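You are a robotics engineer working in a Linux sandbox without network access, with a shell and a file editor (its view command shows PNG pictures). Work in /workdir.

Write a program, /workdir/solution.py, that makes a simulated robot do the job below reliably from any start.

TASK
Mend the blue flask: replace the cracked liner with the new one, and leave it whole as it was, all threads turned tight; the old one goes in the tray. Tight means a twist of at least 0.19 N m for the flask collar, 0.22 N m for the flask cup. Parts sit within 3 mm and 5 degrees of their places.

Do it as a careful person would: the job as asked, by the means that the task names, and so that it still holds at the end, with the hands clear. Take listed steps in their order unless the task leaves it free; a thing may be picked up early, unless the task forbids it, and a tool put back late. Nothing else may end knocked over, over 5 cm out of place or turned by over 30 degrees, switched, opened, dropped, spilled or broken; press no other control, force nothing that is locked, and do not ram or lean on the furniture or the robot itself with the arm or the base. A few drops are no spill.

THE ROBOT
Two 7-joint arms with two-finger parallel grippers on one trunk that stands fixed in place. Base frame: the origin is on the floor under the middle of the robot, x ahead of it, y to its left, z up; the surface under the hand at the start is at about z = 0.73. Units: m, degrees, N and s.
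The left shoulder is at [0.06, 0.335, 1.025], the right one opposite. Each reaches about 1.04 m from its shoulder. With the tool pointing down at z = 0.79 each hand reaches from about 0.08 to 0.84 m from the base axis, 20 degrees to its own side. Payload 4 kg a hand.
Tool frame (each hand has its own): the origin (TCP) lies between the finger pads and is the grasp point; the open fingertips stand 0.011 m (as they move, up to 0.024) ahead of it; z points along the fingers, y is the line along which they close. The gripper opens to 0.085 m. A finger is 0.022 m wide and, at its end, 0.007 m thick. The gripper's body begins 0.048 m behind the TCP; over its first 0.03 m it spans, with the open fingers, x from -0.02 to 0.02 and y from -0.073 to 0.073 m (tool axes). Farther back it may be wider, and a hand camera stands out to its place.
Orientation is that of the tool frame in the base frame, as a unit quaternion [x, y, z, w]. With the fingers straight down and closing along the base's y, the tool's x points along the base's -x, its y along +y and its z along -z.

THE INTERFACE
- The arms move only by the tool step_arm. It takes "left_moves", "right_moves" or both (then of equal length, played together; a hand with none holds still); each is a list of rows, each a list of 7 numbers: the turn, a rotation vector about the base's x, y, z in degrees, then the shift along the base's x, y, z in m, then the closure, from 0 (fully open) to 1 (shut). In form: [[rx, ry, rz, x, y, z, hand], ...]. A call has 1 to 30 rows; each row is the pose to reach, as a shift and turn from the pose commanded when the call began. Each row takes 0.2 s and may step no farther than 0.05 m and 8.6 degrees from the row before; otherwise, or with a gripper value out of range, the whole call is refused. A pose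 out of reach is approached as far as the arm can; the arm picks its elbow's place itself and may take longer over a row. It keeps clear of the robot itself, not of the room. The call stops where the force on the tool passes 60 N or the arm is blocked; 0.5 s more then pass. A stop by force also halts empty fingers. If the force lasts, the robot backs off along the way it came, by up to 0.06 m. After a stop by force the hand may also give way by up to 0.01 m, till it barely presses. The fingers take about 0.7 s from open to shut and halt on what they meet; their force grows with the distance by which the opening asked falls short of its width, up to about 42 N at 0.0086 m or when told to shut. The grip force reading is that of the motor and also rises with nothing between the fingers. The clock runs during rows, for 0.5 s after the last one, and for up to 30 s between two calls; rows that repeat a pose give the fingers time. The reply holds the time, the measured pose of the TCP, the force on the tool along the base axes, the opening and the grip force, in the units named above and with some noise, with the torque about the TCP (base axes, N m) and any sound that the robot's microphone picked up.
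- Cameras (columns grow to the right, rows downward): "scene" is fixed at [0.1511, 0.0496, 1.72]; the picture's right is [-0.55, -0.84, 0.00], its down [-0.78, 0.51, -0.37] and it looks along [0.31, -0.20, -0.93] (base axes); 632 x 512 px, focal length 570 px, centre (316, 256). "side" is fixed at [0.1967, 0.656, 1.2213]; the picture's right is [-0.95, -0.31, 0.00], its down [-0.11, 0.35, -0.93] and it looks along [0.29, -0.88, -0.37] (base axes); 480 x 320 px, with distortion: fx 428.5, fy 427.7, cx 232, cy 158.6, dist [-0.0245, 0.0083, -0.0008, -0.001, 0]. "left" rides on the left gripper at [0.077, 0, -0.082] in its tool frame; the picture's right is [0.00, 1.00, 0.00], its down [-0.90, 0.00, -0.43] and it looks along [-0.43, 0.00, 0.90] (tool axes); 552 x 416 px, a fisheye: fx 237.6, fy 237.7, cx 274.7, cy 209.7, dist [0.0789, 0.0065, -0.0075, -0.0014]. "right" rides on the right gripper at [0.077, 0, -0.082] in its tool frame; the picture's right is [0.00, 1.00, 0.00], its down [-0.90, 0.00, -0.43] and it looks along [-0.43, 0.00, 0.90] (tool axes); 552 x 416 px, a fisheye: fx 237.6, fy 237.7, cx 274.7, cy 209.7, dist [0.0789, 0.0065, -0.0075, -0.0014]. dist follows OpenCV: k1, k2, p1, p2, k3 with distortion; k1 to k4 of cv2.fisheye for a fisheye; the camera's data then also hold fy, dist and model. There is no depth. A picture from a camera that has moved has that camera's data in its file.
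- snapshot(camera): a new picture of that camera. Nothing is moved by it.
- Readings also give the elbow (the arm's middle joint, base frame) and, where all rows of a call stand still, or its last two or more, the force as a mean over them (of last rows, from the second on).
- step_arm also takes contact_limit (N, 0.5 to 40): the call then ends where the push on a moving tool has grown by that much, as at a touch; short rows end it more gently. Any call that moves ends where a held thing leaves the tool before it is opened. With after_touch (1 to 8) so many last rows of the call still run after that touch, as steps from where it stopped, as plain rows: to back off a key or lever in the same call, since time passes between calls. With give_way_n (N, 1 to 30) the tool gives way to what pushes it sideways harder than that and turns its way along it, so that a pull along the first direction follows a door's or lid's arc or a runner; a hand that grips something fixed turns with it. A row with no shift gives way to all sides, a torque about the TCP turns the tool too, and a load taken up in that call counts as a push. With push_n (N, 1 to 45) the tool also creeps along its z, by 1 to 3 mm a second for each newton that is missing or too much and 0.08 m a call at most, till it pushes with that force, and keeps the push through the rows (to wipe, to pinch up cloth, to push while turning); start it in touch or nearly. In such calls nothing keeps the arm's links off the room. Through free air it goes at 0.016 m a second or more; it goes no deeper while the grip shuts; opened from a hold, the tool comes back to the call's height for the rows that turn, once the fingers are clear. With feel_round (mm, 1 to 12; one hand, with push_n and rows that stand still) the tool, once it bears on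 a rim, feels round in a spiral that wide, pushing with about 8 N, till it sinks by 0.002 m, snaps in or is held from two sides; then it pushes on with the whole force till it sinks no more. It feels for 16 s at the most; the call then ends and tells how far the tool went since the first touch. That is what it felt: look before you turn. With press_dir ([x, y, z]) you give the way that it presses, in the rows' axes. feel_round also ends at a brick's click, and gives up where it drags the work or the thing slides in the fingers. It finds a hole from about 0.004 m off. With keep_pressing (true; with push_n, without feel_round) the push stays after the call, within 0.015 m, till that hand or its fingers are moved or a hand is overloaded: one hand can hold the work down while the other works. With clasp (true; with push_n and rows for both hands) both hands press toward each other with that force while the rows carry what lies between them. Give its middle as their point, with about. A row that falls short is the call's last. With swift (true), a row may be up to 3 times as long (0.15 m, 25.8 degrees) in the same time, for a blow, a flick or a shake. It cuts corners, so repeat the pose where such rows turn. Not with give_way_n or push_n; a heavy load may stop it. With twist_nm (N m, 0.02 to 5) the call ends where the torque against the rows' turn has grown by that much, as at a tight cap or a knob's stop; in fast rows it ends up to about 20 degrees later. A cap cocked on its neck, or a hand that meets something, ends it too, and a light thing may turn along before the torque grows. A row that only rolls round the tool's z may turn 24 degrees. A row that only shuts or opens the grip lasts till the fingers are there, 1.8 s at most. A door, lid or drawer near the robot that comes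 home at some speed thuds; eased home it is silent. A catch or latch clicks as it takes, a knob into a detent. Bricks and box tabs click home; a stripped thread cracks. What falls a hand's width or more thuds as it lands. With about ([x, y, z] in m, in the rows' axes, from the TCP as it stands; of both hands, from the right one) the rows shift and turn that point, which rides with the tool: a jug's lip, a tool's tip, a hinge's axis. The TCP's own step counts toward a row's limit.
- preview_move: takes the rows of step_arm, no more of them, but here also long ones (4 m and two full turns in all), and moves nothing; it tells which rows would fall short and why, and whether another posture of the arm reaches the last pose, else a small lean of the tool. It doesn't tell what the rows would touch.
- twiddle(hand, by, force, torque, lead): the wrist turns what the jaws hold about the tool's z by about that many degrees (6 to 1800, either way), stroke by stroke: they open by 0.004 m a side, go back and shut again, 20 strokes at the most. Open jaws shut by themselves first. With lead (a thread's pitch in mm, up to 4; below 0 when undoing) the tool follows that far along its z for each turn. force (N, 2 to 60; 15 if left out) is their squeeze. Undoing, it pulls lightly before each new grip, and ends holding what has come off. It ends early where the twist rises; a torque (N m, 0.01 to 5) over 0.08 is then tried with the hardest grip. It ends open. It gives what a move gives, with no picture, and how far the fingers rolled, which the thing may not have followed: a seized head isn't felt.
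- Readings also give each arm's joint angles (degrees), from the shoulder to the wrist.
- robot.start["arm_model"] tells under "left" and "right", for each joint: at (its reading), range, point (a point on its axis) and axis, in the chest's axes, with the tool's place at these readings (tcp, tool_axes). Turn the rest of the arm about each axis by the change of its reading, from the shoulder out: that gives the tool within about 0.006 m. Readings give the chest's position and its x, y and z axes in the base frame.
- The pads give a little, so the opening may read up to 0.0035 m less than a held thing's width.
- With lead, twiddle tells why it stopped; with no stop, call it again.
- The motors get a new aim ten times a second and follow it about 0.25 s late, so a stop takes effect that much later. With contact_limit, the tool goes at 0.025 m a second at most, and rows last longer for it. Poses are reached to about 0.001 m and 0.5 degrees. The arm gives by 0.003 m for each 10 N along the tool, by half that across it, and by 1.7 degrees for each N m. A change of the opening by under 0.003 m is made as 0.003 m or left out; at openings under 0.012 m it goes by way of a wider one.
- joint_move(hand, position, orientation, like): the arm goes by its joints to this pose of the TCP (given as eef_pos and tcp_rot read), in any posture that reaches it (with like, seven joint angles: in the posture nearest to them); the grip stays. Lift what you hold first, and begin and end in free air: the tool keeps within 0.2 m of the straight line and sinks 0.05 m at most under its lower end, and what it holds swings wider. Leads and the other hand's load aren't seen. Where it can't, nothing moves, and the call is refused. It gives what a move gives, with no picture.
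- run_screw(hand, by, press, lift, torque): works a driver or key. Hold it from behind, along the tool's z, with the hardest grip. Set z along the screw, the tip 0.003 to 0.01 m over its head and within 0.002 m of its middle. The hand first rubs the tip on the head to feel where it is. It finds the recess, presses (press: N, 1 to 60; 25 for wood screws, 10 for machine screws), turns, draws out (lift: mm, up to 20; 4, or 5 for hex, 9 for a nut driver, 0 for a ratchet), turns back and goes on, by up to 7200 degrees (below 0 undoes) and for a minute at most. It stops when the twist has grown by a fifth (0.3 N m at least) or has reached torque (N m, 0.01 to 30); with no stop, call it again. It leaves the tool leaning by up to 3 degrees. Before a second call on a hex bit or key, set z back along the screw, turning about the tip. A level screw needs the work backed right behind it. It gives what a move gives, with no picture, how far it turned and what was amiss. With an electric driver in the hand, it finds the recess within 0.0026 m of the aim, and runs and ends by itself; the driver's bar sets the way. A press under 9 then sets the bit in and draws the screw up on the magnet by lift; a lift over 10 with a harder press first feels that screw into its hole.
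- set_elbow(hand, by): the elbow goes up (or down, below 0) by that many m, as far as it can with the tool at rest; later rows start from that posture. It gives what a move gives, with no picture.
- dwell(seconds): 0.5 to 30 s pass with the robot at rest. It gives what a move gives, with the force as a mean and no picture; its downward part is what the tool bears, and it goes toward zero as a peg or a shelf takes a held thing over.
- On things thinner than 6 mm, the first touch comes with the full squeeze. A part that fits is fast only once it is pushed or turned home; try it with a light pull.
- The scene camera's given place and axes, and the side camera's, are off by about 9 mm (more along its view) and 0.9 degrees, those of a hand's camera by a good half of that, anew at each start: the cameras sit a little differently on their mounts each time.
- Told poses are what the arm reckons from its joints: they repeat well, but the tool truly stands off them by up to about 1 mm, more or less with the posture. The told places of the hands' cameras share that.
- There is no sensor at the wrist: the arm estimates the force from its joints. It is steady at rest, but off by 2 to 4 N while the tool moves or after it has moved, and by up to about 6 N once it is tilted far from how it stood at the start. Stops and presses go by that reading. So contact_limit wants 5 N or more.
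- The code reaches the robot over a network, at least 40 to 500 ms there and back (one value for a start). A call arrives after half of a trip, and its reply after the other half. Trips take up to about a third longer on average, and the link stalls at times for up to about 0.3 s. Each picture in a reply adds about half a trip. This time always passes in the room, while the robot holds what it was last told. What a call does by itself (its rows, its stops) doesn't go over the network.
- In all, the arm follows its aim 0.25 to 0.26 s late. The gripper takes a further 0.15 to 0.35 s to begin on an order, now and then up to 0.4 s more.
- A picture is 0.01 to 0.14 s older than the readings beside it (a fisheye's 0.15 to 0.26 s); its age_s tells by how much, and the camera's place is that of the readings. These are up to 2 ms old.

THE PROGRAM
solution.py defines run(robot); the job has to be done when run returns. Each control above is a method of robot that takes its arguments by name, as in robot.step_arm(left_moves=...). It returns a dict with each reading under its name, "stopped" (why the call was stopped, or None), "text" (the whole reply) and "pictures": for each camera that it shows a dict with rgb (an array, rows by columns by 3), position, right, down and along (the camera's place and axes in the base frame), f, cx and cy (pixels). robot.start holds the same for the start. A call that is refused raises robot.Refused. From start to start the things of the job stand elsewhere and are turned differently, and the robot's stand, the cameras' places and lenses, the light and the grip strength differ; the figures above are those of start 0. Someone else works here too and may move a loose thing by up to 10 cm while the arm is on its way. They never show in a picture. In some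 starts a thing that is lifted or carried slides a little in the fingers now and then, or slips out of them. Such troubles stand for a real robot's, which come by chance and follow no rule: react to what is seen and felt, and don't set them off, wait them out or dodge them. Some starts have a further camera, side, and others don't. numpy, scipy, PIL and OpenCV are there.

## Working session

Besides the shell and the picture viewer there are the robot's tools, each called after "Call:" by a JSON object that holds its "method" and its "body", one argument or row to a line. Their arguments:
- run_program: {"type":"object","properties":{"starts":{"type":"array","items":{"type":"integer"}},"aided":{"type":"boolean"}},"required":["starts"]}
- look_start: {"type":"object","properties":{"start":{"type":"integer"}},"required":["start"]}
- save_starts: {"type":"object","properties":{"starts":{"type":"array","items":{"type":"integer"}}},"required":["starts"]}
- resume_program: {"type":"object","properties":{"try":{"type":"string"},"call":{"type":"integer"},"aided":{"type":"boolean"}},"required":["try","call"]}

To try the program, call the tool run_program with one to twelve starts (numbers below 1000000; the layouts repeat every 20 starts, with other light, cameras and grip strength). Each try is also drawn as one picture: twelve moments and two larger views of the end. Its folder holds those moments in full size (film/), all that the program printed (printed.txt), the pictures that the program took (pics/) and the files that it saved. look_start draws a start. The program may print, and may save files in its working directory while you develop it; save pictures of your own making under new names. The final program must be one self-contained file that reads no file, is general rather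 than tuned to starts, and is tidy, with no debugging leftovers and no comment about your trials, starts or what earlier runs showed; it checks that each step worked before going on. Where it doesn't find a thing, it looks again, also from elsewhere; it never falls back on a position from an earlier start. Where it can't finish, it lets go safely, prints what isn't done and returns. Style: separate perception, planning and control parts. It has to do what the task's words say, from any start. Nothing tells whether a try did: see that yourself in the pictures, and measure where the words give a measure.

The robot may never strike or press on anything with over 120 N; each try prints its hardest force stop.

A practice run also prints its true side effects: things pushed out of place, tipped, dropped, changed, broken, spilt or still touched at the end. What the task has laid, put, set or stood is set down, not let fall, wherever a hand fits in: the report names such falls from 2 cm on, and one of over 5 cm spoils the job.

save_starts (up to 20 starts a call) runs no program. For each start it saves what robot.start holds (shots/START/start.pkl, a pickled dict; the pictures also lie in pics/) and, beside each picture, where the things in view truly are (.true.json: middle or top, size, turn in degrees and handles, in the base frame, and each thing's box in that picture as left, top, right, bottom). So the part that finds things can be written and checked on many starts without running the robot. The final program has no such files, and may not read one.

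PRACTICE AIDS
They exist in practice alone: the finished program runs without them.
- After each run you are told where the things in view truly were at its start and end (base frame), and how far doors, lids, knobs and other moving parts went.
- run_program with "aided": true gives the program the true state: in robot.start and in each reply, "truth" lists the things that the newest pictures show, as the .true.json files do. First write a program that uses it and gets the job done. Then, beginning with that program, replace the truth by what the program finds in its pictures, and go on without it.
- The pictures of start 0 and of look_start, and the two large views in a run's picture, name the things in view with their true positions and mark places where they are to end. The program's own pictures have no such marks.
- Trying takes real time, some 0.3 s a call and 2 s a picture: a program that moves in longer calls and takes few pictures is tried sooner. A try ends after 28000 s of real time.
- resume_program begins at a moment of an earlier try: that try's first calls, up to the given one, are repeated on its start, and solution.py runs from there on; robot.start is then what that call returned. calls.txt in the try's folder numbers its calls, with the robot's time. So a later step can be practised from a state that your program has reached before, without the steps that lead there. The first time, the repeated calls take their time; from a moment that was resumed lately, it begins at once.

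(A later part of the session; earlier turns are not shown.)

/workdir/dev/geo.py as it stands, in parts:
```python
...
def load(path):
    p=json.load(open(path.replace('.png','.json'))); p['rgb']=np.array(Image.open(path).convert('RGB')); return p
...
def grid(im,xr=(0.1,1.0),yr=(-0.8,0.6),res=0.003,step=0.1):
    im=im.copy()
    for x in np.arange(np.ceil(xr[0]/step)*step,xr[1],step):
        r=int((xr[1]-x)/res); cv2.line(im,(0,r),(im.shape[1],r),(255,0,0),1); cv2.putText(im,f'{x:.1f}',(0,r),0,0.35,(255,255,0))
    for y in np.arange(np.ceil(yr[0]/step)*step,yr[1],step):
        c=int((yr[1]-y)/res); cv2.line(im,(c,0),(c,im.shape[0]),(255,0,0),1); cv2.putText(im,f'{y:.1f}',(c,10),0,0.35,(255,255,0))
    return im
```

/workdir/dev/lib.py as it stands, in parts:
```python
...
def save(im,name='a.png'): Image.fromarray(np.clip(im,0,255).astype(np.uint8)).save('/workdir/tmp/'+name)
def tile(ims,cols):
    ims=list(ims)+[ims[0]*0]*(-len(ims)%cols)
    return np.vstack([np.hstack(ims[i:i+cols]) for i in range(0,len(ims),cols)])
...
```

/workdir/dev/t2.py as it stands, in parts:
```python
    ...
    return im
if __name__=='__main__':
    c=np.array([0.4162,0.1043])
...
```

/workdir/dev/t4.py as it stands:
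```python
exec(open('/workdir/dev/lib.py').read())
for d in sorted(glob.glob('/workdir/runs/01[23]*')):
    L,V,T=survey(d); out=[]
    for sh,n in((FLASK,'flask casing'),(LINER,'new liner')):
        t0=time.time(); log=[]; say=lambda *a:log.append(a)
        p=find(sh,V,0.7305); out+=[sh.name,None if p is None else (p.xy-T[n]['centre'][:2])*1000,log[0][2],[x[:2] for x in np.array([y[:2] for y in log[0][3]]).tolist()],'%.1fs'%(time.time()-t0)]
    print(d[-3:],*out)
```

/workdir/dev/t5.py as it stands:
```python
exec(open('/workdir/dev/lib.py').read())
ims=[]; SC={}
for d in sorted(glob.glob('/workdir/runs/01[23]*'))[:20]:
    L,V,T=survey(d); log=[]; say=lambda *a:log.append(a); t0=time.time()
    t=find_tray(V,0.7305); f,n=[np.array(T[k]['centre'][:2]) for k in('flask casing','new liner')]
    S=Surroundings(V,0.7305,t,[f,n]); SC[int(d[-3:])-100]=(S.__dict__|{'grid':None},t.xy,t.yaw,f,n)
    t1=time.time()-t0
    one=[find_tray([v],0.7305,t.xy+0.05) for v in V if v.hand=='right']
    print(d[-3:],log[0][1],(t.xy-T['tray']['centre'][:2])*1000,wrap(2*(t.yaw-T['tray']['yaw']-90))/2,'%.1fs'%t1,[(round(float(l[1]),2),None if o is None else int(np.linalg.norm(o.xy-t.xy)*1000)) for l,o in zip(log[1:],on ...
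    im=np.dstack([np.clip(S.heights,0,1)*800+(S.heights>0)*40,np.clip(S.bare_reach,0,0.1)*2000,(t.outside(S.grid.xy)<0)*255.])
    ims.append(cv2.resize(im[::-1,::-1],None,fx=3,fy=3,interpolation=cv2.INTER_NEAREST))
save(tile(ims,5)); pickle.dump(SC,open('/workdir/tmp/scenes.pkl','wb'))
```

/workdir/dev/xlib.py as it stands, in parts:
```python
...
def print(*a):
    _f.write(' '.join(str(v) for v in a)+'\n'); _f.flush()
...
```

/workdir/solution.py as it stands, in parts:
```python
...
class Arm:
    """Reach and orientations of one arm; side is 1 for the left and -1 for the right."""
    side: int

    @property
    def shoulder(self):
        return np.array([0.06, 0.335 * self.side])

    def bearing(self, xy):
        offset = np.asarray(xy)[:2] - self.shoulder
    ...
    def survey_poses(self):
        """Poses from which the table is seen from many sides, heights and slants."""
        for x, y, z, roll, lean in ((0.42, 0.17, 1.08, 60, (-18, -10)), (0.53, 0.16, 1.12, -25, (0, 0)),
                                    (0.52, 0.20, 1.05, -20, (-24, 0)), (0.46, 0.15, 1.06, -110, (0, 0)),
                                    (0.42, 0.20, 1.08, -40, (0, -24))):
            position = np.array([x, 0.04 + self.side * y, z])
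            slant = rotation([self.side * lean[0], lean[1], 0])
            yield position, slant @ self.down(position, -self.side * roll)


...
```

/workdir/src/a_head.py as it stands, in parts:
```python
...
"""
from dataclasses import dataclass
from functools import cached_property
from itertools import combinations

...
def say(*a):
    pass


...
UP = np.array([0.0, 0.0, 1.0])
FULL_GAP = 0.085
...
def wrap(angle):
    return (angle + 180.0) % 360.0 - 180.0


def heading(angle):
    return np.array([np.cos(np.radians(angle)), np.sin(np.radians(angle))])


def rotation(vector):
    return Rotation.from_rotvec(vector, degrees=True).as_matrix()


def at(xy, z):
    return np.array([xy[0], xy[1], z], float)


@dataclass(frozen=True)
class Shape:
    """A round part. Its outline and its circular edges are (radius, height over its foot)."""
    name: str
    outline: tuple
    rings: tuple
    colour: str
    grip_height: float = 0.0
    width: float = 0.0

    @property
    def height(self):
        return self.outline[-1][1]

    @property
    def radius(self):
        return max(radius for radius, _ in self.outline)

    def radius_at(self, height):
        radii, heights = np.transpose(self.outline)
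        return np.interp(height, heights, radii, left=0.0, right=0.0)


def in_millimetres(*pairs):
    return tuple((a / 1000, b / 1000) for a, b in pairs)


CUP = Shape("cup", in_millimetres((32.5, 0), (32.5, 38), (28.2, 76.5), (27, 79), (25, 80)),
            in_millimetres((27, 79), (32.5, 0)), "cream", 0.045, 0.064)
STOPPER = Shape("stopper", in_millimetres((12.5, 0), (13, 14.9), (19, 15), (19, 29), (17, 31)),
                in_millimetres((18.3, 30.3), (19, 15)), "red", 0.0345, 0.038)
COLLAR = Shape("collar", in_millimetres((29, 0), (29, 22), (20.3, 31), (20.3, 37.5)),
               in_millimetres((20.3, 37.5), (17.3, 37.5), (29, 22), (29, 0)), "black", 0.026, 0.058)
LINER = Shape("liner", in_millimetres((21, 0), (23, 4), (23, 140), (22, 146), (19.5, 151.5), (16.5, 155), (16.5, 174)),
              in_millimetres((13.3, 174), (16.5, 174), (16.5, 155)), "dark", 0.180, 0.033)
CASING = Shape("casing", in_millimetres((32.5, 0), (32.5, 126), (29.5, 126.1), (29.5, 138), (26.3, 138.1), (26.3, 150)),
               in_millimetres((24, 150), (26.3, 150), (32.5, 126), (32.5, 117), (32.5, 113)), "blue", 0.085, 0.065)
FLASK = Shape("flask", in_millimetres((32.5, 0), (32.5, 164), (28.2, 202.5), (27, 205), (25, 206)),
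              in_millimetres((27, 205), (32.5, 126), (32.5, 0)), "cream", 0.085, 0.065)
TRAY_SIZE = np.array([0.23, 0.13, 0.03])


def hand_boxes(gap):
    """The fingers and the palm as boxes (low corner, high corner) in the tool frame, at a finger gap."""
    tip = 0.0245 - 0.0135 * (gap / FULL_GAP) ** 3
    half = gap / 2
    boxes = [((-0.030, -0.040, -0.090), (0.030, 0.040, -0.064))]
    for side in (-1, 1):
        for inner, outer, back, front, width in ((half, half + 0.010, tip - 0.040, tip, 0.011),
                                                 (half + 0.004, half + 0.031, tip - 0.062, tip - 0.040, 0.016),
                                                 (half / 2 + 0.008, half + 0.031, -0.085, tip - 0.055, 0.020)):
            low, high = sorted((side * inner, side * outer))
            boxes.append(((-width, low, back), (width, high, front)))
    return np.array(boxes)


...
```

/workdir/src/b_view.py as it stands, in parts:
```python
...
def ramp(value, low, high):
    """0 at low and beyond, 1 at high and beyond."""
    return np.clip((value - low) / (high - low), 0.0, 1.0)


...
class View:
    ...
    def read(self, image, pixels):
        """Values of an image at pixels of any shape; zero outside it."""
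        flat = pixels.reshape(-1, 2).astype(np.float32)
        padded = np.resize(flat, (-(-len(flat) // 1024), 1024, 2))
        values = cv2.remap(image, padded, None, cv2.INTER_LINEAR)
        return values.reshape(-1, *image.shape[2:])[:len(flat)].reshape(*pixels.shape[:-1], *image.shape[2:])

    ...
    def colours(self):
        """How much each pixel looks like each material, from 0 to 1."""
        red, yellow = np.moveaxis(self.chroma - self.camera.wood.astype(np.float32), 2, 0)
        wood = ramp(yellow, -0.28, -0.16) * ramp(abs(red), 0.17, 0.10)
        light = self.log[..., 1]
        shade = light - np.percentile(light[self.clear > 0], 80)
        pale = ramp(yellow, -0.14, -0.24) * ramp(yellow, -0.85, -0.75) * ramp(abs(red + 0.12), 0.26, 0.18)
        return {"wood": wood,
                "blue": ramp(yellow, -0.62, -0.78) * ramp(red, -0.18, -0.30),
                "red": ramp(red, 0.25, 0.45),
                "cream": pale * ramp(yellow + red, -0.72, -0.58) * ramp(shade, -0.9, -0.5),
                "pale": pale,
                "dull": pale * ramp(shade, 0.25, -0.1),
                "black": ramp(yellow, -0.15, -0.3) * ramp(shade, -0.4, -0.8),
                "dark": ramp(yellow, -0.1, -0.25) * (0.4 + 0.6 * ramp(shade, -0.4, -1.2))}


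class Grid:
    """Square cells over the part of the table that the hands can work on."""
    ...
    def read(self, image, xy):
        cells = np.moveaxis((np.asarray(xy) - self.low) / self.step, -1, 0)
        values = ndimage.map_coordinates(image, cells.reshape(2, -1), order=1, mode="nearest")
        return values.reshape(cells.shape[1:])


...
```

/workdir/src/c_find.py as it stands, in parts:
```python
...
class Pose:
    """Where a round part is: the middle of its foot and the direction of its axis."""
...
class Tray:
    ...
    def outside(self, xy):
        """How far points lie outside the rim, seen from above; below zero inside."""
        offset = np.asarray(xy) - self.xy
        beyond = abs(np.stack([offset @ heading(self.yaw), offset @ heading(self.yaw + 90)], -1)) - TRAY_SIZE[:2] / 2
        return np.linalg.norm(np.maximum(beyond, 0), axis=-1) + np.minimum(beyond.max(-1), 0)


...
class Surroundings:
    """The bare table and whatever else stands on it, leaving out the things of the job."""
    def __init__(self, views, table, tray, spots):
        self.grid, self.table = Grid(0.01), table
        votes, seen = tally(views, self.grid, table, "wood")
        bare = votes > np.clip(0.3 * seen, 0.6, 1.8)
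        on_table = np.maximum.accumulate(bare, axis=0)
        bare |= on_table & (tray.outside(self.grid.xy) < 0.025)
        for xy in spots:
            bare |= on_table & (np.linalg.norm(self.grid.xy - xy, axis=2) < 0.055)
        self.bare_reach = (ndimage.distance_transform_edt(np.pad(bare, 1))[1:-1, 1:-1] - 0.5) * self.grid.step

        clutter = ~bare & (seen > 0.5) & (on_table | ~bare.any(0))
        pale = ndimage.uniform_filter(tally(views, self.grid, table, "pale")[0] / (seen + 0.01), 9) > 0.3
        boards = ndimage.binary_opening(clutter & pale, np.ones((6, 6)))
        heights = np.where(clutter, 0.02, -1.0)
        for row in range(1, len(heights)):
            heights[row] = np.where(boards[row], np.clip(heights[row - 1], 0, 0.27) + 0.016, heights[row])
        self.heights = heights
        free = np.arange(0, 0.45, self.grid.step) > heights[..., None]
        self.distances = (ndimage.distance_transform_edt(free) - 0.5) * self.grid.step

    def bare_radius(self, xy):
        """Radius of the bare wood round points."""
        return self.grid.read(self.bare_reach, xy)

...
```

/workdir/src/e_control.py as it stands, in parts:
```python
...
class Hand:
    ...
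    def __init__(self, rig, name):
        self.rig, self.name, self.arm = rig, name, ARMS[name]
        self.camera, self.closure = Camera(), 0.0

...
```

View /workdir/tmp/a.png

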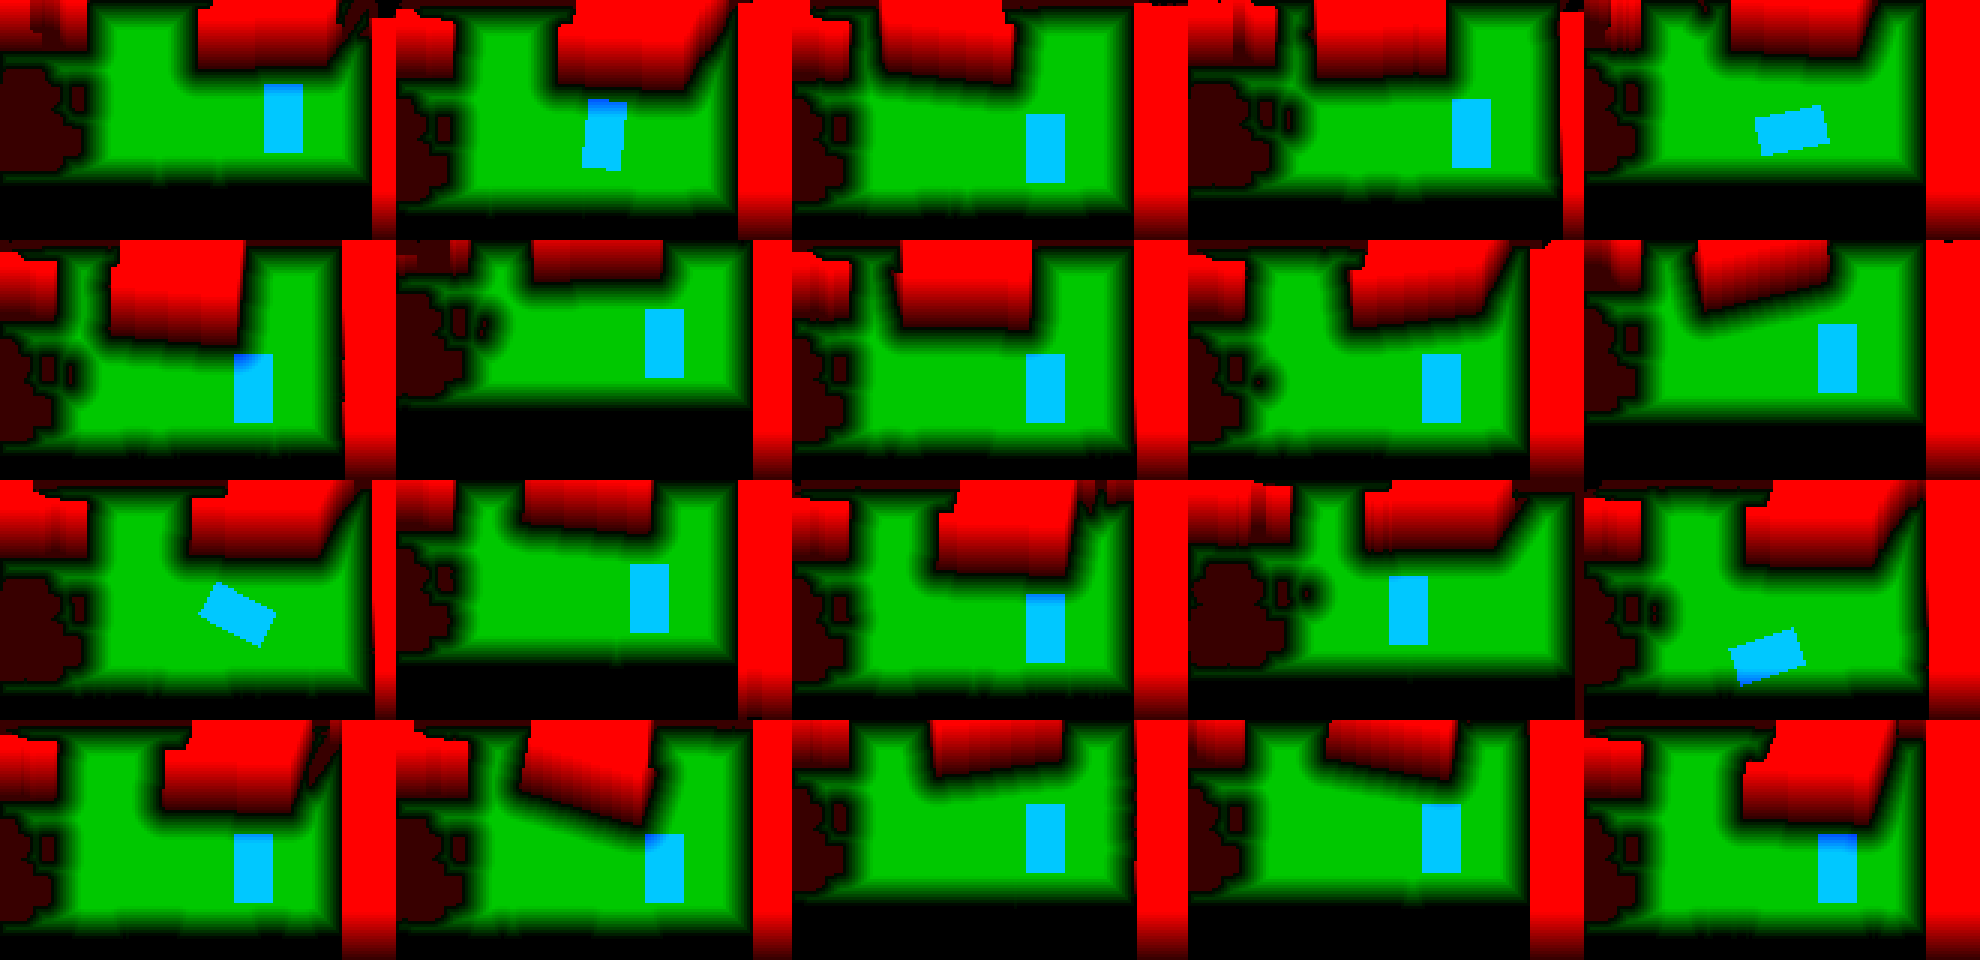

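```bash
cd /workdir; python - <<'E'
s=open('src/b_view.py').read()
s=s.replace("wood = ramp(yellow, -0.28, -0.16) * ramp(abs(red), 0.17, 0.10)","wood = ramp(yellow, -0.28, -0.16) * ramp(yellow, 0.30, 0.20) * ramp(abs(red), 0.17, 0.10)")
open('src/b_view.py','w').write(s)
s=open('src/c_find.py').read()
s=s.replace("np.where(clutter, 0.02, -1.0)","np.where(clutter, 0.015, -1.0)").replace("        self.heights = heights\n","        self.heights = heights\n")
open('src/c_find.py','w').write(s)
s=open('src/a_head.py').read()
a=s.index('@dataclass(frozen=True)\nclass Shape'); b=s.index('def hand_boxes')
s=s[:a]+'''@dataclass(frozen=True)
class Shape:
    """A round part. Its outline and its circular edges (the top one first) are (radius, height over its foot)."""
    name: str
    outline: tuple
    rings: tuple
    colour: str
    grip_height: float = 0.0    # of the tool's centre over the foot
    width: float = 0.0          # where it is gripped
    seat: float = 0.0           # of its foot over the casing's foot, when it is in place
    pitch: float = 0.0          # of its thread

    @property
    def height(self):
        return self.outline[-1][1]

    @property
    def radius(self):
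        return max(radius for radius, _ in self.outline)

    def radius_at(self, height):
        radii, heights = np.transpose(self.outline)
        return np.interp(height, heights, radii, left=0.0, right=0.0)


def in_millimetres(*pairs):
    return tuple((a / 1000, b / 1000) for a, b in pairs)


CASING = Shape("casing", in_millimetres((32.5, 0), (32.5, 126), (29.5, 126.1), (29.5, 138), (26.3, 138.1), (26.3, 150)),
               in_millimetres((24, 150), (26.3, 150), (32.5, 126), (32.5, 0)), "blue", 0.085, 0.065)
NEW_LINER = Shape("new liner",
                  in_millimetres((21, 0), (23, 4), (23, 140), (22, 146), (19.5, 151.5), (16.5, 155), (16.5, 174)),
                  in_millimetres((13.3, 174), (16.5, 174), (16.5, 155)), "dark", 0.180, 0.033, 0.008)
OLD_LINER = replace(NEW_LINER, name="cracked liner")
COLLAR = Shape("collar", in_millimetres((29, 0), (29, 22), (20.3, 31), (20.3, 37.5)),
               in_millimetres((20.3, 37.5), (17.3, 37.5), (29, 22), (29, 0)), "black", 0.026, 0.058, 0.138, 0.003)
STOPPER = Shape("stopper", in_millimetres((12.5, 0), (13, 14.9), (19, 15), (19, 29), (17, 31)),
                in_millimetres((18.3, 30.3), (19, 15)), "red", 0.0345, 0.038, 0.167)
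CUP = Shape("cup", in_millimetres((32.5, 0), (32.5, 38), (28.2, 76.5), (27, 79), (25, 80)),
            in_millimetres((27, 79), (32.5, 0)), "cream", 0.044, 0.065, 0.126, 0.004)
TRAY_SIZE = np.array([0.23, 0.13, 0.03])
TRAY_FLOOR = 0.004


def flask_shape(parts):
    """The casing with these parts in place, as one shape."""
    parts = [CASING, *parts]
    corners = sorted({round(part.seat + height, 5) for part in parts for _, height in part.outline})
    heights = [corners[0]] + [h + d for h in corners[1:-1] for d in (-1e-6, 1e-6)] + [corners[-1] - 1e-6]
    outline = tuple((max(float(part.radius_at(h - part.seat)) for part in parts), h) for h in heights)
    parts.sort(key=lambda part: -part.seat - part.height)
    rings = tuple((radius, part.seat + height) for part in parts for radius, height in part.rings)
    return Shape("flask", outline, rings, parts[0].colour)


'''+s[b:]
s=s.replace("from dataclasses import dataclass","from dataclasses import dataclass, replace")
open('src/a_head.py','w').write(s)
E
cat > src/d_plan.py <<'E'


# ======================================================================================
# Planning
# ======================================================================================

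TRAVEL_HEIGHT = 0.27        # of an empty hand over the table
STANDOFF = 0.125            # of the holding hand from the flask's axis, before it closes in
WORK_REACH = 0.615          # of the flask from the right shoulder


@dataclass(frozen=True)
class Arm:
    """Reach and orientations of one arm; side is 1 for the left and -1 for the right."""
    side: int

    @property
    def shoulder(self):
        return np.array([0.06, 0.335 * self.side, 1.025])

    def spread(self, xy):
        return np.linalg.norm(np.asarray(xy)[..., :2] - self.shoulder[:2], axis=-1)

    def bearing(self, xy):
        return np.degrees(np.arctan2(xy[1] - self.shoulder[1], xy[0] - self.shoulder[0]))

    def down(self, xy, roll, lean=0.0):
        """Fingers down; at roll 0 the wrist is in the middle of its range and a lean points the fingers outward."""
        return rotation((self.bearing(xy) + roll) * UP) @ np.diag([1.0, -1.0, -1.0]) @ rotation([0, lean, 0])

    def roll(self, xy, orientation):
        return wrap(np.degrees(np.arctan2(orientation[0, 1], -orientation[1, 1])) - self.bearing(xy))

    def elbow_and_wrist(self, position, orientation):
        """With the elbow at its highest; None where the pose is out of easy reach."""
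        upper, fore = 0.4208, 0.3143
        wrist = position - 0.3095 * orientation[:, 2]
        distance = np.linalg.norm(wrist - self.shoulder)
        if not 0.27 < distance < 0.716:
            return None
        line = (wrist - self.shoulder) / distance
        along = (upper ** 2 - fore ** 2 + distance ** 2) / (2 * distance)
        lift = (UP - line * line[2]) / np.sqrt(1 - line[2] ** 2)
        elbow = self.shoulder + along * line + np.sqrt(upper ** 2 - along ** 2) * lift
        return (elbow, wrist) if (wrist - elbow) @ orientation[:, 2] / fore > np.cos(np.radians(110)) else None

    def reaches(self, position, orientation):
        return self.elbow_and_wrist(position, orientation) is not None

    def upright_joints(self, xy, roll):
        return [-self.side * self.bearing(xy), 20, 0, 75, 0, 90, -self.side * roll]

    def rest_pose(self):
        position = np.array([0.40, 0.02 + 0.28 * self.side, 1.10])
        return position, self.down(position, 0)

    def survey_poses(self):
        """Poses from which the table is seen from many sides, heights and slants."""
        for x, y, z, roll, lean in ((0.42, 0.17, 1.08, 60, (-18, -10)), (0.53, 0.16, 1.12, -25, (0, 0)),
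                                    (0.52, 0.20, 1.05, -20, (-24, 0)), (0.46, 0.15, 1.06, -110, (0, 0)),
                                    (0.42, 0.20, 1.08, -40, (0, -24))):
            position = np.array([x, 0.04 + self.side * y, z])
            slant = rotation([self.side * lean[0], lean[1], 0])
            yield position, slant @ self.down(position, -self.side * roll)


LEFT, RIGHT = Arm(1), Arm(-1)
SIDEWAYS_JOINTS = [0, 50, 0, 110, 90, -90, 0]


def sideways(azimuth):
    """Fingers nearly level and pointing along an azimuth, with the camera on top."""
    return rotation(azimuth * UP) @ rotation([0, 3, 0]) @ np.array([[0.0, 0, 1], [0, -1, 0], [1, 0, 0]])


def hand_balls(position, orientation, gap):
    """Gripper, camera and wrist as balls (x, y, z, radius) in the base frame."""
    balls = [(0, 0, -0.09, 0.04), (-0.033, 0, -0.092, 0.022), (0.077, 0, -0.107, 0.025)]
    balls += [(0, 0, -back, 0.047) for back in (0.15, 0.20, 0.25)]
    for side in (-1, 1):
        balls += [(0.006, side * (gap / 2 + 0.005), 0.014, 0.007), (-0.006, side * (gap / 2 + 0.005), 0.014, 0.007),
                  (0, side * (gap / 2 + 0.006), -0.008, 0.012), (0, side * (gap / 2 + 0.014), -0.038, 0.019),
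                  (0, side * 0.035, -0.065, 0.024), (0.03, side * 0.025, -0.152, 0.032), (0, side * 0.04, -0.31, 0.05)]
    balls = np.array(balls)
    return np.column_stack([position + balls[:, :3] @ orientation.T, balls[:, 3]])


def open_gap(shape):
    return min(shape.width + 0.024, FULL_GAP)


def grip_position(shape, foot, orientation):
    """Where the tool's centre goes to grip an upright part; a leaning hand pivots about the fingertips."""
    slant = np.hypot(*orientation[:2, 2])
    return foot + (shape.grip_height - 0.0155 + 0.005 * slant) * UP - 0.0155 * orientation[:, 2]


def beyond(first, second):
    """Signed distance from a solid, given how far a point lies beyond it in two directions at right angles."""
    return np.hypot(np.maximum(first, 0), np.maximum(second, 0)) + np.minimum(np.maximum(first, second), 0)


@dataclass
class Hold:
    """How the left hand holds the flask: from which side, where, and how high it carries it there."""
    azimuth: float
    spot: np.ndarray
    lift: float


@dataclass
class Scene:
    """What is known of the table: the flask, the parts that stand loose, the tray and the left hand's hold."""
    surroundings: Surroundings
    tray: Tray
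    flask: Pose
    fitted: list
    loose: dict
    hold: Hold = None

    @property
    def table(self):
        return self.surroundings.table

    def without(self, part):
        return replace(self, loose={other: pose for other, pose in self.loose.items() if other != part})

    def having(self, part, xy):
        return replace(self, loose={**self.loose, part: Pose(at(xy, self.table), UP)})

    def hold_pose(self, xy, azimuth, back=0.0):
        return at(xy - back * heading(azimuth), self.table + CASING.grip_height), sideways(azimuth)

    def clearance(self, balls, flask=True):
        """The least distance of each set of balls from the things on the table."""
        points = balls[..., :3]
        distance = np.minimum(self.surroundings.distance(points),
                              beyond(self.tray.outside(points[..., :2]), points[..., 2] - self.table - TRAY_SIZE[2]))
        posts = [(pose.xy, part.radius, pose.foot[2] + part.height) for part, pose in self.loose.items()]
        if flask:
            posts += [(self.flask.xy, part.radius, self.table + part.seat + part.height)
                      for part in (CASING, *self.fitted)]
        if self.hold:
            holder = hand_balls(*self.hold_pose(self.flask.xy, self.hold.azimuth), CASING.width)
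            posts += [(ball[:2], ball[3], ball[2] + ball[3]) for ball in holder]
        for xy, radius, top in posts:
            distance = np.minimum(distance, beyond(np.linalg.norm(points[..., :2] - xy, axis=-1) - radius,
                                                   points[..., 2] - top))
        return (distance - balls[..., 3]).min(-1)


def best_grip(scene, arm, part, foot, lean, margin=0.006):
    """The freest orientation for gripping or releasing a part that stands at foot, with its cost; None if none."""
    scene, choices = scene.without(part), []
    for roll in range(-120, 121, 15):
        orientation = arm.down(foot, roll, lean)
        position = grip_position(part, foot, orientation)
        if arm.reaches(position, orientation) and arm.reaches(at(position, scene.table + TRAVEL_HEIGHT), orientation):
            choices.append((roll, orientation, hand_balls(position, orientation, open_gap(part))))
    if not choices:
        return None
    room = scene.clearance(np.array([balls for _, _, balls in choices]))
    costs = 10 * np.maximum(0.025 - room, 0) + [0.0003 * abs(roll) for roll, _, _ in choices]
    best = np.where(room > margin, costs, np.inf).argmin()
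    return (costs[best], choices[best][1]) if room[best] > margin else None


def plan_grip(scene, arm, part, foot):
    """Cost, orientation and lean for picking a part up; only a liner may be taken with a leaning hand."""
    for lean in (0, 12, 24) if part in (NEW_LINER, OLD_LINER) else (0,):
        grip = best_grip(scene, arm, part, foot, lean)
        if grip:
            return grip[0] + 0.01 * lean, grip[1], lean
    return None


def plan_route(scene, arm, part, start, goal, height):
    """Waypoints and the lowest foot height, from height on, at which a held part gets from start to goal."""
    scene, ring = scene.without(part), heading(np.arange(0, 360, 30)).T
    levels = ((0, 0), (0, part.radius), (part.grip_height - 0.024, part.width / 2 + 0.012),
              (part.grip_height + 0.025, part.width / 2 + 0.035), (part.grip_height + 0.08, 0.10))
    body = np.concatenate([np.column_stack([radius * ring, np.full((len(ring), 2), (z, 0))]) for z, radius in levels])
    vias = (start + goal) / 2 + Grid(0.04, (-0.2, -0.2), (0.21, 0.21)).xy.reshape(-1, 2)
    vias = vias[(arm.spread(vias) > 0.3) & (arm.spread(vias) < max(arm.spread(start), arm.spread(goal), 0.58))]
    vias = vias[np.argsort(np.linalg.norm(vias - start, axis=1) + np.linalg.norm(vias - goal, axis=1))]

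    def room(a, b, z):
        line = np.linspace(a, b, int(np.linalg.norm(b - a) / 0.012) + 2)
        if z < scene.table + 0.02 and scene.surroundings.bare_radius(line).min() < 0.01:
            return -1.0
        return scene.clearance(body + np.column_stack([line, np.full((len(line), 2), (z, 0))])[:, None]).min()

    for z in height + np.array([0.0, 0.02, 0.04]):
        needed = min(0.012, room(start, start, z) - 0.002, room(goal, goal, z) - 0.002)
        if needed < -0.012:
            continue
        if room(start, goal, z) > needed:
            return [goal], z
        for via in vias:
            if room(start, via, z) > needed and room(via, goal, z) > needed:
                return [via, goal], z
    return None


def spots_for(scene, part, near):
    """Places on bare wood where the right hand can stand a part and fetch it again, with costs, best first."""
    scene = scene.without(part)
    xy = scene.surroundings.grid.xy[::2, ::2].reshape(-1, 2)
    spread, bare, from_tray = RIGHT.spread(xy), scene.surroundings.bare_radius(xy), scene.tray.outside(xy)
    usable = (bare > part.radius + 0.015) & (from_tray > part.radius + 0.015) & (spread > 0.3) & (spread < 0.64)
    usable &= xy[:, 1] > -0.34
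    cost = (np.linalg.norm(xy - near, axis=1) + 4 * np.maximum(0.075 - bare, 0) + 3 * np.maximum(0.06 - from_tray, 0)
            + 2 * np.maximum(abs(spread - 0.46) - 0.10, 0) + 2 * np.maximum(-0.25 - xy[:, 1], 0))
    others = [(scene.flask.xy, 0.14)] + [(pose.xy, 0.13 if max(other.height, part.height) > 0.1 else 0.10)
                                         for other, pose in scene.loose.items()]
    for place, berth in others:
        distance = np.linalg.norm(xy - place, axis=1)
        usable &= distance > berth - 0.03
        cost += 6 * np.maximum(berth - distance, 0)
    for index in np.flatnonzero(usable)[np.argsort(cost[usable])]:
        grip = best_grip(scene, RIGHT, part, at(xy[index], scene.table), 0, margin=0.012)
        if grip:
            yield cost[index] + grip[0], xy[index]


def spot_in_tray(scene, lean=0):
    """The place on the tray's middle line, as near its centre as may be, where the old liner can be stood."""
    for along in (0, 0.02, -0.02, 0.04, -0.04, 0.06, -0.06):
        foot = at(scene.tray.xy + along * heading(scene.tray.yaw), scene.table + TRAY_FLOOR)
        if best_grip(scene, RIGHT, OLD_LINER, foot, lean, margin=0.015):
            return foot
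    return None


def hold_fits(scene, hold, margin):
    """Whether the left hand can take the flask and bring it to the work spot, and the right hand turn above it."""
    start = scene.flask.xy
    poses = [scene.hold_pose(start, hold.azimuth, back) for back in (STANDOFF, STANDOFF / 2, 0)]
    if not all(LEFT.reaches(*pose) for pose in (poses[0], poses[2], scene.hold_pose(hold.spot, hold.azimuth))):
        return False
    balls = [hand_balls(*pose, FULL_GAP) for pose in poses]
    balls.append(hand_balls(*scene.hold_pose(hold.spot, hold.azimuth), FULL_GAP))
    above = at(hold.spot, scene.table + COLLAR.seat + COLLAR.grip_height)
    balls += [hand_balls(above, RIGHT.down(above, roll), FULL_GAP) for roll in range(-120, 121, 30)]
    if scene.clearance(np.array(balls), flask=False).min() < margin:
        return False
    if not hold.lift:
        return True
    rim = np.column_stack([CASING.radius * heading(np.arange(0, 360, 30)).T, np.zeros((12, 2))])
    carried = [np.vstack([hand_balls(*scene.hold_pose(xy, hold.azimuth), FULL_GAP), rim + (*xy, scene.table, 0),
                          rim + (*xy, scene.table + 0.1, 0)]) + (0, 0, hold.lift, 0)
               for xy in np.linspace(start, hold.spot, 20)]
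    room = scene.clearance(np.array(carried), flask=False)
    return room.min() > min(margin, 0.01, room[0] - 0.002)


def possible_holds(scene, margin):
    """Ways to hold the flask at the few nearest spots that suit both hands, whatever the new liner's place."""
    scene, start = scene.without(NEW_LINER), scene.flask.xy
    xy = scene.surroundings.grid.xy[::2, ::2].reshape(-1, 2)
    xy = xy[(abs(RIGHT.spread(xy) - 0.48) < WORK_REACH - 0.50) & (scene.surroundings.bare_radius(xy) > 0.06)
            & (scene.tray.outside(xy) > 0.045) & (np.linalg.norm(xy - start, axis=1) > 0.02)]
    spots = list(xy[np.argsort(np.linalg.norm(xy - start, axis=1))])
    if 0.33 < RIGHT.spread(start) < WORK_REACH:
        spots.insert(0, start)
    taken = []
    for spot in spots[:120]:
        if len(taken) == 3 or any(np.linalg.norm(spot - other) < 0.06 for other in taken):
            continue
        holds = []
        for azimuth in range(-95, -44, 10):
            ways = (Hold(azimuth, spot, lift) for lift in ((0.0,) if spot is start else (0.008, 0.045)))
            holds += [next((hold for hold in ways if hold_fits(scene, hold, margin)), None)]
        if any(holds):
            taken.append(spot)
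            yield from filter(None, holds)


def plan_liner_move(scene, hold, margin):
    """Cost, arm and place for getting the new liner out of the hold's way and into the right hand's reach."""
    foot = scene.loose[NEW_LINER].foot
    working = replace(scene, hold=hold, flask=Pose(at(hold.spot, scene.table), UP))
    grip = plan_grip(working, RIGHT, NEW_LINER, foot)
    if grip and RIGHT.spread(foot) < 0.68 and hold_fits(scene, hold, margin + 0.005):
        return grip[0], None, foot[:2]
    grips = {arm: plan_grip(scene, arm, NEW_LINER, foot) for arm in (LEFT, RIGHT)}
    arms = sorted((arm for arm in grips if grips[arm]), key=lambda arm: grips[arm][0])
    for cost, xy in islice(spots_for(working, NEW_LINER, (foot[:2] + hold.spot) / 2), 60):
        if np.linalg.norm(xy - scene.flask.xy) < 0.11 or not hold_fits(scene.having(NEW_LINER, xy), hold, margin + 0.005):
            continue
        for arm in arms:
            if best_grip(scene, arm, NEW_LINER, at(xy, scene.table), grips[arm][2]):
                route = plan_route(scene, arm, NEW_LINER, foot[:2], xy, scene.table + 0.008)
                if route:
                    return 0.1 + cost + grips[arm][0] + 5 * (route[1] - scene.table), arm, xy
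    return None


def plan_work(scene):
    """The cheapest hold, with the arm that first moves the new liner (None if it stays) and the liner's place."""
    scene = replace(scene, hold=None)
    for margin in (0.012, 0.004):
        plans = []
        for hold in possible_holds(scene, margin):
            cost, arm, place = 0.0, None, None
            working = replace(scene, hold=hold, flask=Pose(at(hold.spot, scene.table), UP))
            if NEW_LINER in scene.loose:
                move = plan_liner_move(scene, hold, margin)
                if move is None:
                    continue
                cost, arm, place = move
                working = working.having(NEW_LINER, place)
            if OLD_LINER in scene.fitted:
                if spot_in_tray(working) is None:
                    cost += 0.5
                for part in scene.fitted[:0:-1]:
                    parking, xy = next(spots_for(working, part, hold.spot), (2.0, hold.spot))
                    cost, working = cost + 0.5 * parking, working.having(part, xy)
            cost += (0.25 + 2 * hold.lift + np.linalg.norm(hold.spot - scene.flask.xy)) * (hold.lift > 0)
            plans.append((cost + 0.002 * abs(hold.azimuth + 75), hold, arm, place))
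        if plans:
            say('plan', margin, len(plans), min(plan[0] for plan in plans))
            return min(plans, key=lambda plan: plan[0])[1:]
    return None
E
sed -i 's/^from itertools import combinations/from itertools import combinations, islice/' src/a_head.py
sed -i 's/ARMS\[name\]/LEFT if name == "left" else RIGHT/' src/e_control.py
sed -i 's/for sh,n in((FLASK,.flask casing.),(LINER,.new liner.))/for sh,n in((flask_shape([OLD_LINER,COLLAR,STOPPER,CUP]),"flask casing"),(NEW_LINER,"new liner"))/' dev/t4.py
python dev/t5.py >/dev/null; cat > dev/t6.py <<'E'
exec(open('/workdir/dev/lib.py').read())
SC=pickle.load(open('/workdir/tmp/scenes.pkl','rb'))
def scene_of(k):
    d,txy,tyaw,f,n=SC[k]; S=Surroundings.__new__(Surroundings); S.__dict__.update(d); S.grid=Grid(0.01)
    return Scene(S,Tray(txy,tyaw),Pose(at(f,S.table),UP),[OLD_LINER,COLLAR,STOPPER,CUP],{NEW_LINER:Pose(at(n,S.table),UP)})
def px(xy): return (int((0.66-xy[1])*300),int((0.92-xy[0])*300))
def show(sc,plan):
    S=sc.surroundings
    im=np.dstack([np.clip(S.heights,0,1)*500+(S.heights>0)*60,(S.bare_reach>0)*70.,(sc.tray.outside(S.grid.xy)<0)*155.])
    im=np.ascontiguousarray(cv2.resize(im[::-1,::-1],None,fx=3,fy=3,interpolation=cv2.INTER_NEAREST).clip(0,255).astype(np.uint8))
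    cv2.circle(im,px(sc.flask.xy),10,(90,90,255),1); n=sc.loose[NEW_LINER].xy; cv2.circle(im,px(n),7,(255,255,255),1)
    if not plan: return im,'NONE'
    hold,arm,place=plan; txt=f'az {hold.azimuth} lift {hold.lift} arm {arm and arm.side}'
    if arm:
        w,z=plan_route(sc,arm,NEW_LINER,n,place,sc.table+0.008); txt+=f' z {z-sc.table:.3f} lean {plan_grip(sc,arm,NEW_LINER,at(n,sc.table))[2]}'
        for a,b in zip([n]+w,w): cv2.line(im,px(a),px(b),(255,255,255))
    w=replace(sc,hold=hold,flask=Pose(at(hold.spot,sc.table),UP)).having(NEW_LINER,place)
    for b in hand_balls(*w.hold_pose(hold.spot,hold.azimuth),0.065): cv2.circle(im,px(b),int(b[3]*300),(160,160,160),1)
    cv2.circle(im,px(hold.spot),10,(90,90,255),-1); cv2.circle(im,px(place),7,(255,255,255),-1)
    for part,col in((CUP,(255,230,150)),(STOPPER,(255,0,0)),(COLLAR,(0,0,0))):
        c,xy=next(spots_for(w,part,hold.spot),(None,None))
        if c is None: txt+=' NOPARK'; continue
        w=replace(w,fitted=w.fitted[:-1]); r=plan_route(w,RIGHT,part,hold.spot,xy,w.table+flask_shape(w.fitted).height+0.012)
        w=w.having(part,xy); cv2.circle(im,px(xy),int(part.radius*300),col,-1); txt+=f' {part.name} {c:.2f} {r and (len(r[0]),round(r[1],3))}'
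    w=replace(w,fitted=[]); t=spot_in_tray(w)
    if t is None: txt+=' NOTRAY'
    else:
        cv2.circle(im,px(t),7,(200,140,0),-1); r=plan_route(w,RIGHT,OLD_LINER,hold.spot,t[:2],w.table+0.162); txt+=f' old {r and (len(r[0]),round(r[1],3))}'; w=w.having(OLD_LINER,t[:2])
    g=plan_grip(w,RIGHT,NEW_LINER,at(place,w.table)); r=plan_route(w,RIGHT,NEW_LINER,place,hold.spot,w.table+0.162)
    txt+=f' new lean {g and g[2]} {r and (len(r[0]),round(r[1],3))} R {RIGHT.spread(place):.3f}'
    return im,txt.replace('np.float64','')
if __name__=='__main__':
    ims=[]; say=lambda *a:None
    for k in range(20):
        sc=scene_of(k); t0=time.time(); plan=plan_work(sc); t=time.time()-t0
        im,txt=show(sc,plan); print(k,'%.1fs'%t,txt); cv2.putText(im,str(k),(180,232),0,0.6,(0,255,255),2); ims.append(im)
    save(tile(ims,5))
E
python dev/t6.py
```

```text
0 1.1s az -95 lift 0.0 arm None cup 0.15 (1, (0.94)) stopper 0.17 (1, (0.924)) collar 0.21 (1, (0.924)) old (1, (0.893)) new lean 0 (1, (0.893)) R 0.619
1 0.2s az -75 lift 0.0 arm None cup 0.15 (1, (0.94)) stopper 0.32 (1, (0.924)) collar 0.33 (1, (0.924)) old (1, (0.893)) new lean 0 (1, (0.893)) R 0.581
2 0.5s az -75 lift 0.008 arm 1 z 0.008 lean 0 cup 0.17 (1, (0.94)) stopper 0.15 (1, (0.924)) collar 0.22 (1, (0.924)) old (1, (0.893)) new lean 0 (1, (0.893)) R 0.551
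3 1.0s az -85 lift 0.0 arm None cup 0.22 (1, (0.94)) stopper 0.19 (1, (0.924)) collar 0.24 (2, (0.924)) old (1, (0.893)) new lean 0 (1, (0.893)) R 0.586
4 2.2s az -75 lift 0.008 arm 1 z 0.048 lean 0 cup 0.25 (1, (0.94)) stopper 0.36 (1, (0.924)) collar 0.35 (1, (0.924)) old (1, (0.893)) new lean 0 (1, (0.893)) R 0.635
5 0.3s az -75 lift 0.0 arm None cup 0.15 (1, (0.94)) stopper 0.20 (1, (0.924)) collar 0.27 (1, (0.924)) old (1, (0.893)) new lean 0 (1, (0.893)) R 0.509
6 0.6s az -75 lift 0.0 arm 1 z 0.008 lean 0 cup 0.17 (1, (0.94)) stopper 0.39 (1, (0.924)) collar 0.42 (1, (0.924)) old (2, (0.893)) new lean 0 (1, (0.893)) R 0.553
7 1.1s az -85 lift 0.0 arm 1 z 0.008 lean 0 cup 0.15 (1, (0.94)) stopper 0.23 (1, (0.924)) collar 0.26 (1, (0.924)) old (1, (0.893)) new lean 0 (1, (0.893)) R 0.528
8 1.6s az -75 lift 0.0 arm 1 z 0.008 lean 0 cup 0.24 (1, (0.94)) stopper 0.37 (1, (0.924)) collar 0.33 (1, (0.924)) old (1, (0.893)) new lean 0 (1, (0.893)) R 0.565
9 0.4s az -75 lift 0.0 arm None cup 0.14 (1, (0.94)) stopper 0.15 (1, (0.924)) collar 0.32 (1, (0.924)) old (1, (0.893)) new lean 12 (1, (0.893)) R 0.668
10 0.7s az -75 lift 0.0 arm None cup 0.14 (1, (0.94)) stopper 0.19 (1, (0.924)) collar 0.22 (1, (0.924)) old (1, (0.893)) new lean 0 (1, (0.893)) R 0.654
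11 1.8s az -95 lift 0.008 arm None cup 0.15 (1, (0.94)) stopper 0.25 (1, (0.924)) collar 0.32 (1, (0.924)) old (1, (0.893)) new lean 0 (2, (0.893)) R 0.598
12 0.2s az -75 lift 0.0 arm None cup 0.17 (1, (0.94)) stopper 0.19 (1, (0.924)) collar 0.27 (1, (0.924)) old (2, (0.893)) new lean 0 (1, (0.893)) R 0.430
13 0.7s az -75 lift 0.008 arm 1 z 0.008 lean 0 cup 0.27 (1, (0.94)) stopper 0.28 (1, (0.924)) collar 0.29 (2, (0.924)) old (1, (0.893)) new lean 0 (1, (0.893)) R 0.508
14 1.7s az -75 lift 0.008 arm 1 z 0.008 lean 0 cup 0.25 (1, (0.94)) stopper 0.29 (1, (0.924)) collar 0.29 (1, (0.924)) old (1, (0.893)) new lean 0 (1, (0.893)) R 0.530
15 1.8s az -85 lift 0.0 arm 1 z 0.008 lean 0 cup 0.17 (1, (0.94)) stopper 0.27 (1, (0.924)) collar 0.33 (1, (0.924)) old (1, (0.893)) new lean 0 (1, (0.893)) R 0.577
16 1.2s az -85 lift 0.0 arm None cup 0.20 (1, (0.94)) stopper 0.35 (1, (0.924)) collar 0.36 (1, (0.924)) old (1, (0.893)) new lean 0 (1, (0.893)) R 0.530
17 1.0s az -75 lift 0.008 arm 1 z 0.008 lean 0 cup 0.15 (1, (0.94)) stopper 0.28 (1, (0.924)) collar 0.38 (1, (0.924)) old (1, (0.893)) new lean 0 (1, (0.893)) R 0.524
18 1.2s az -75 lift 0.008 arm None cup 0.26 (1, (0.94)) stopper 0.29 (1, (0.924)) collar 0.45 (1, (0.924)) old (1, (0.893)) new lean 0 (1, (0.893)) R 0.513
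19 2.1s az -95 lift 0.0 arm 1 z 0.008 lean 0 cup 0.15 (1, (0.94)) stopper 0.25 (1, (0.924)) collar 0.31 (1, (0.924)) old (1, (0.893)) new lean 0 (1, (0.893)) R 0.540
```

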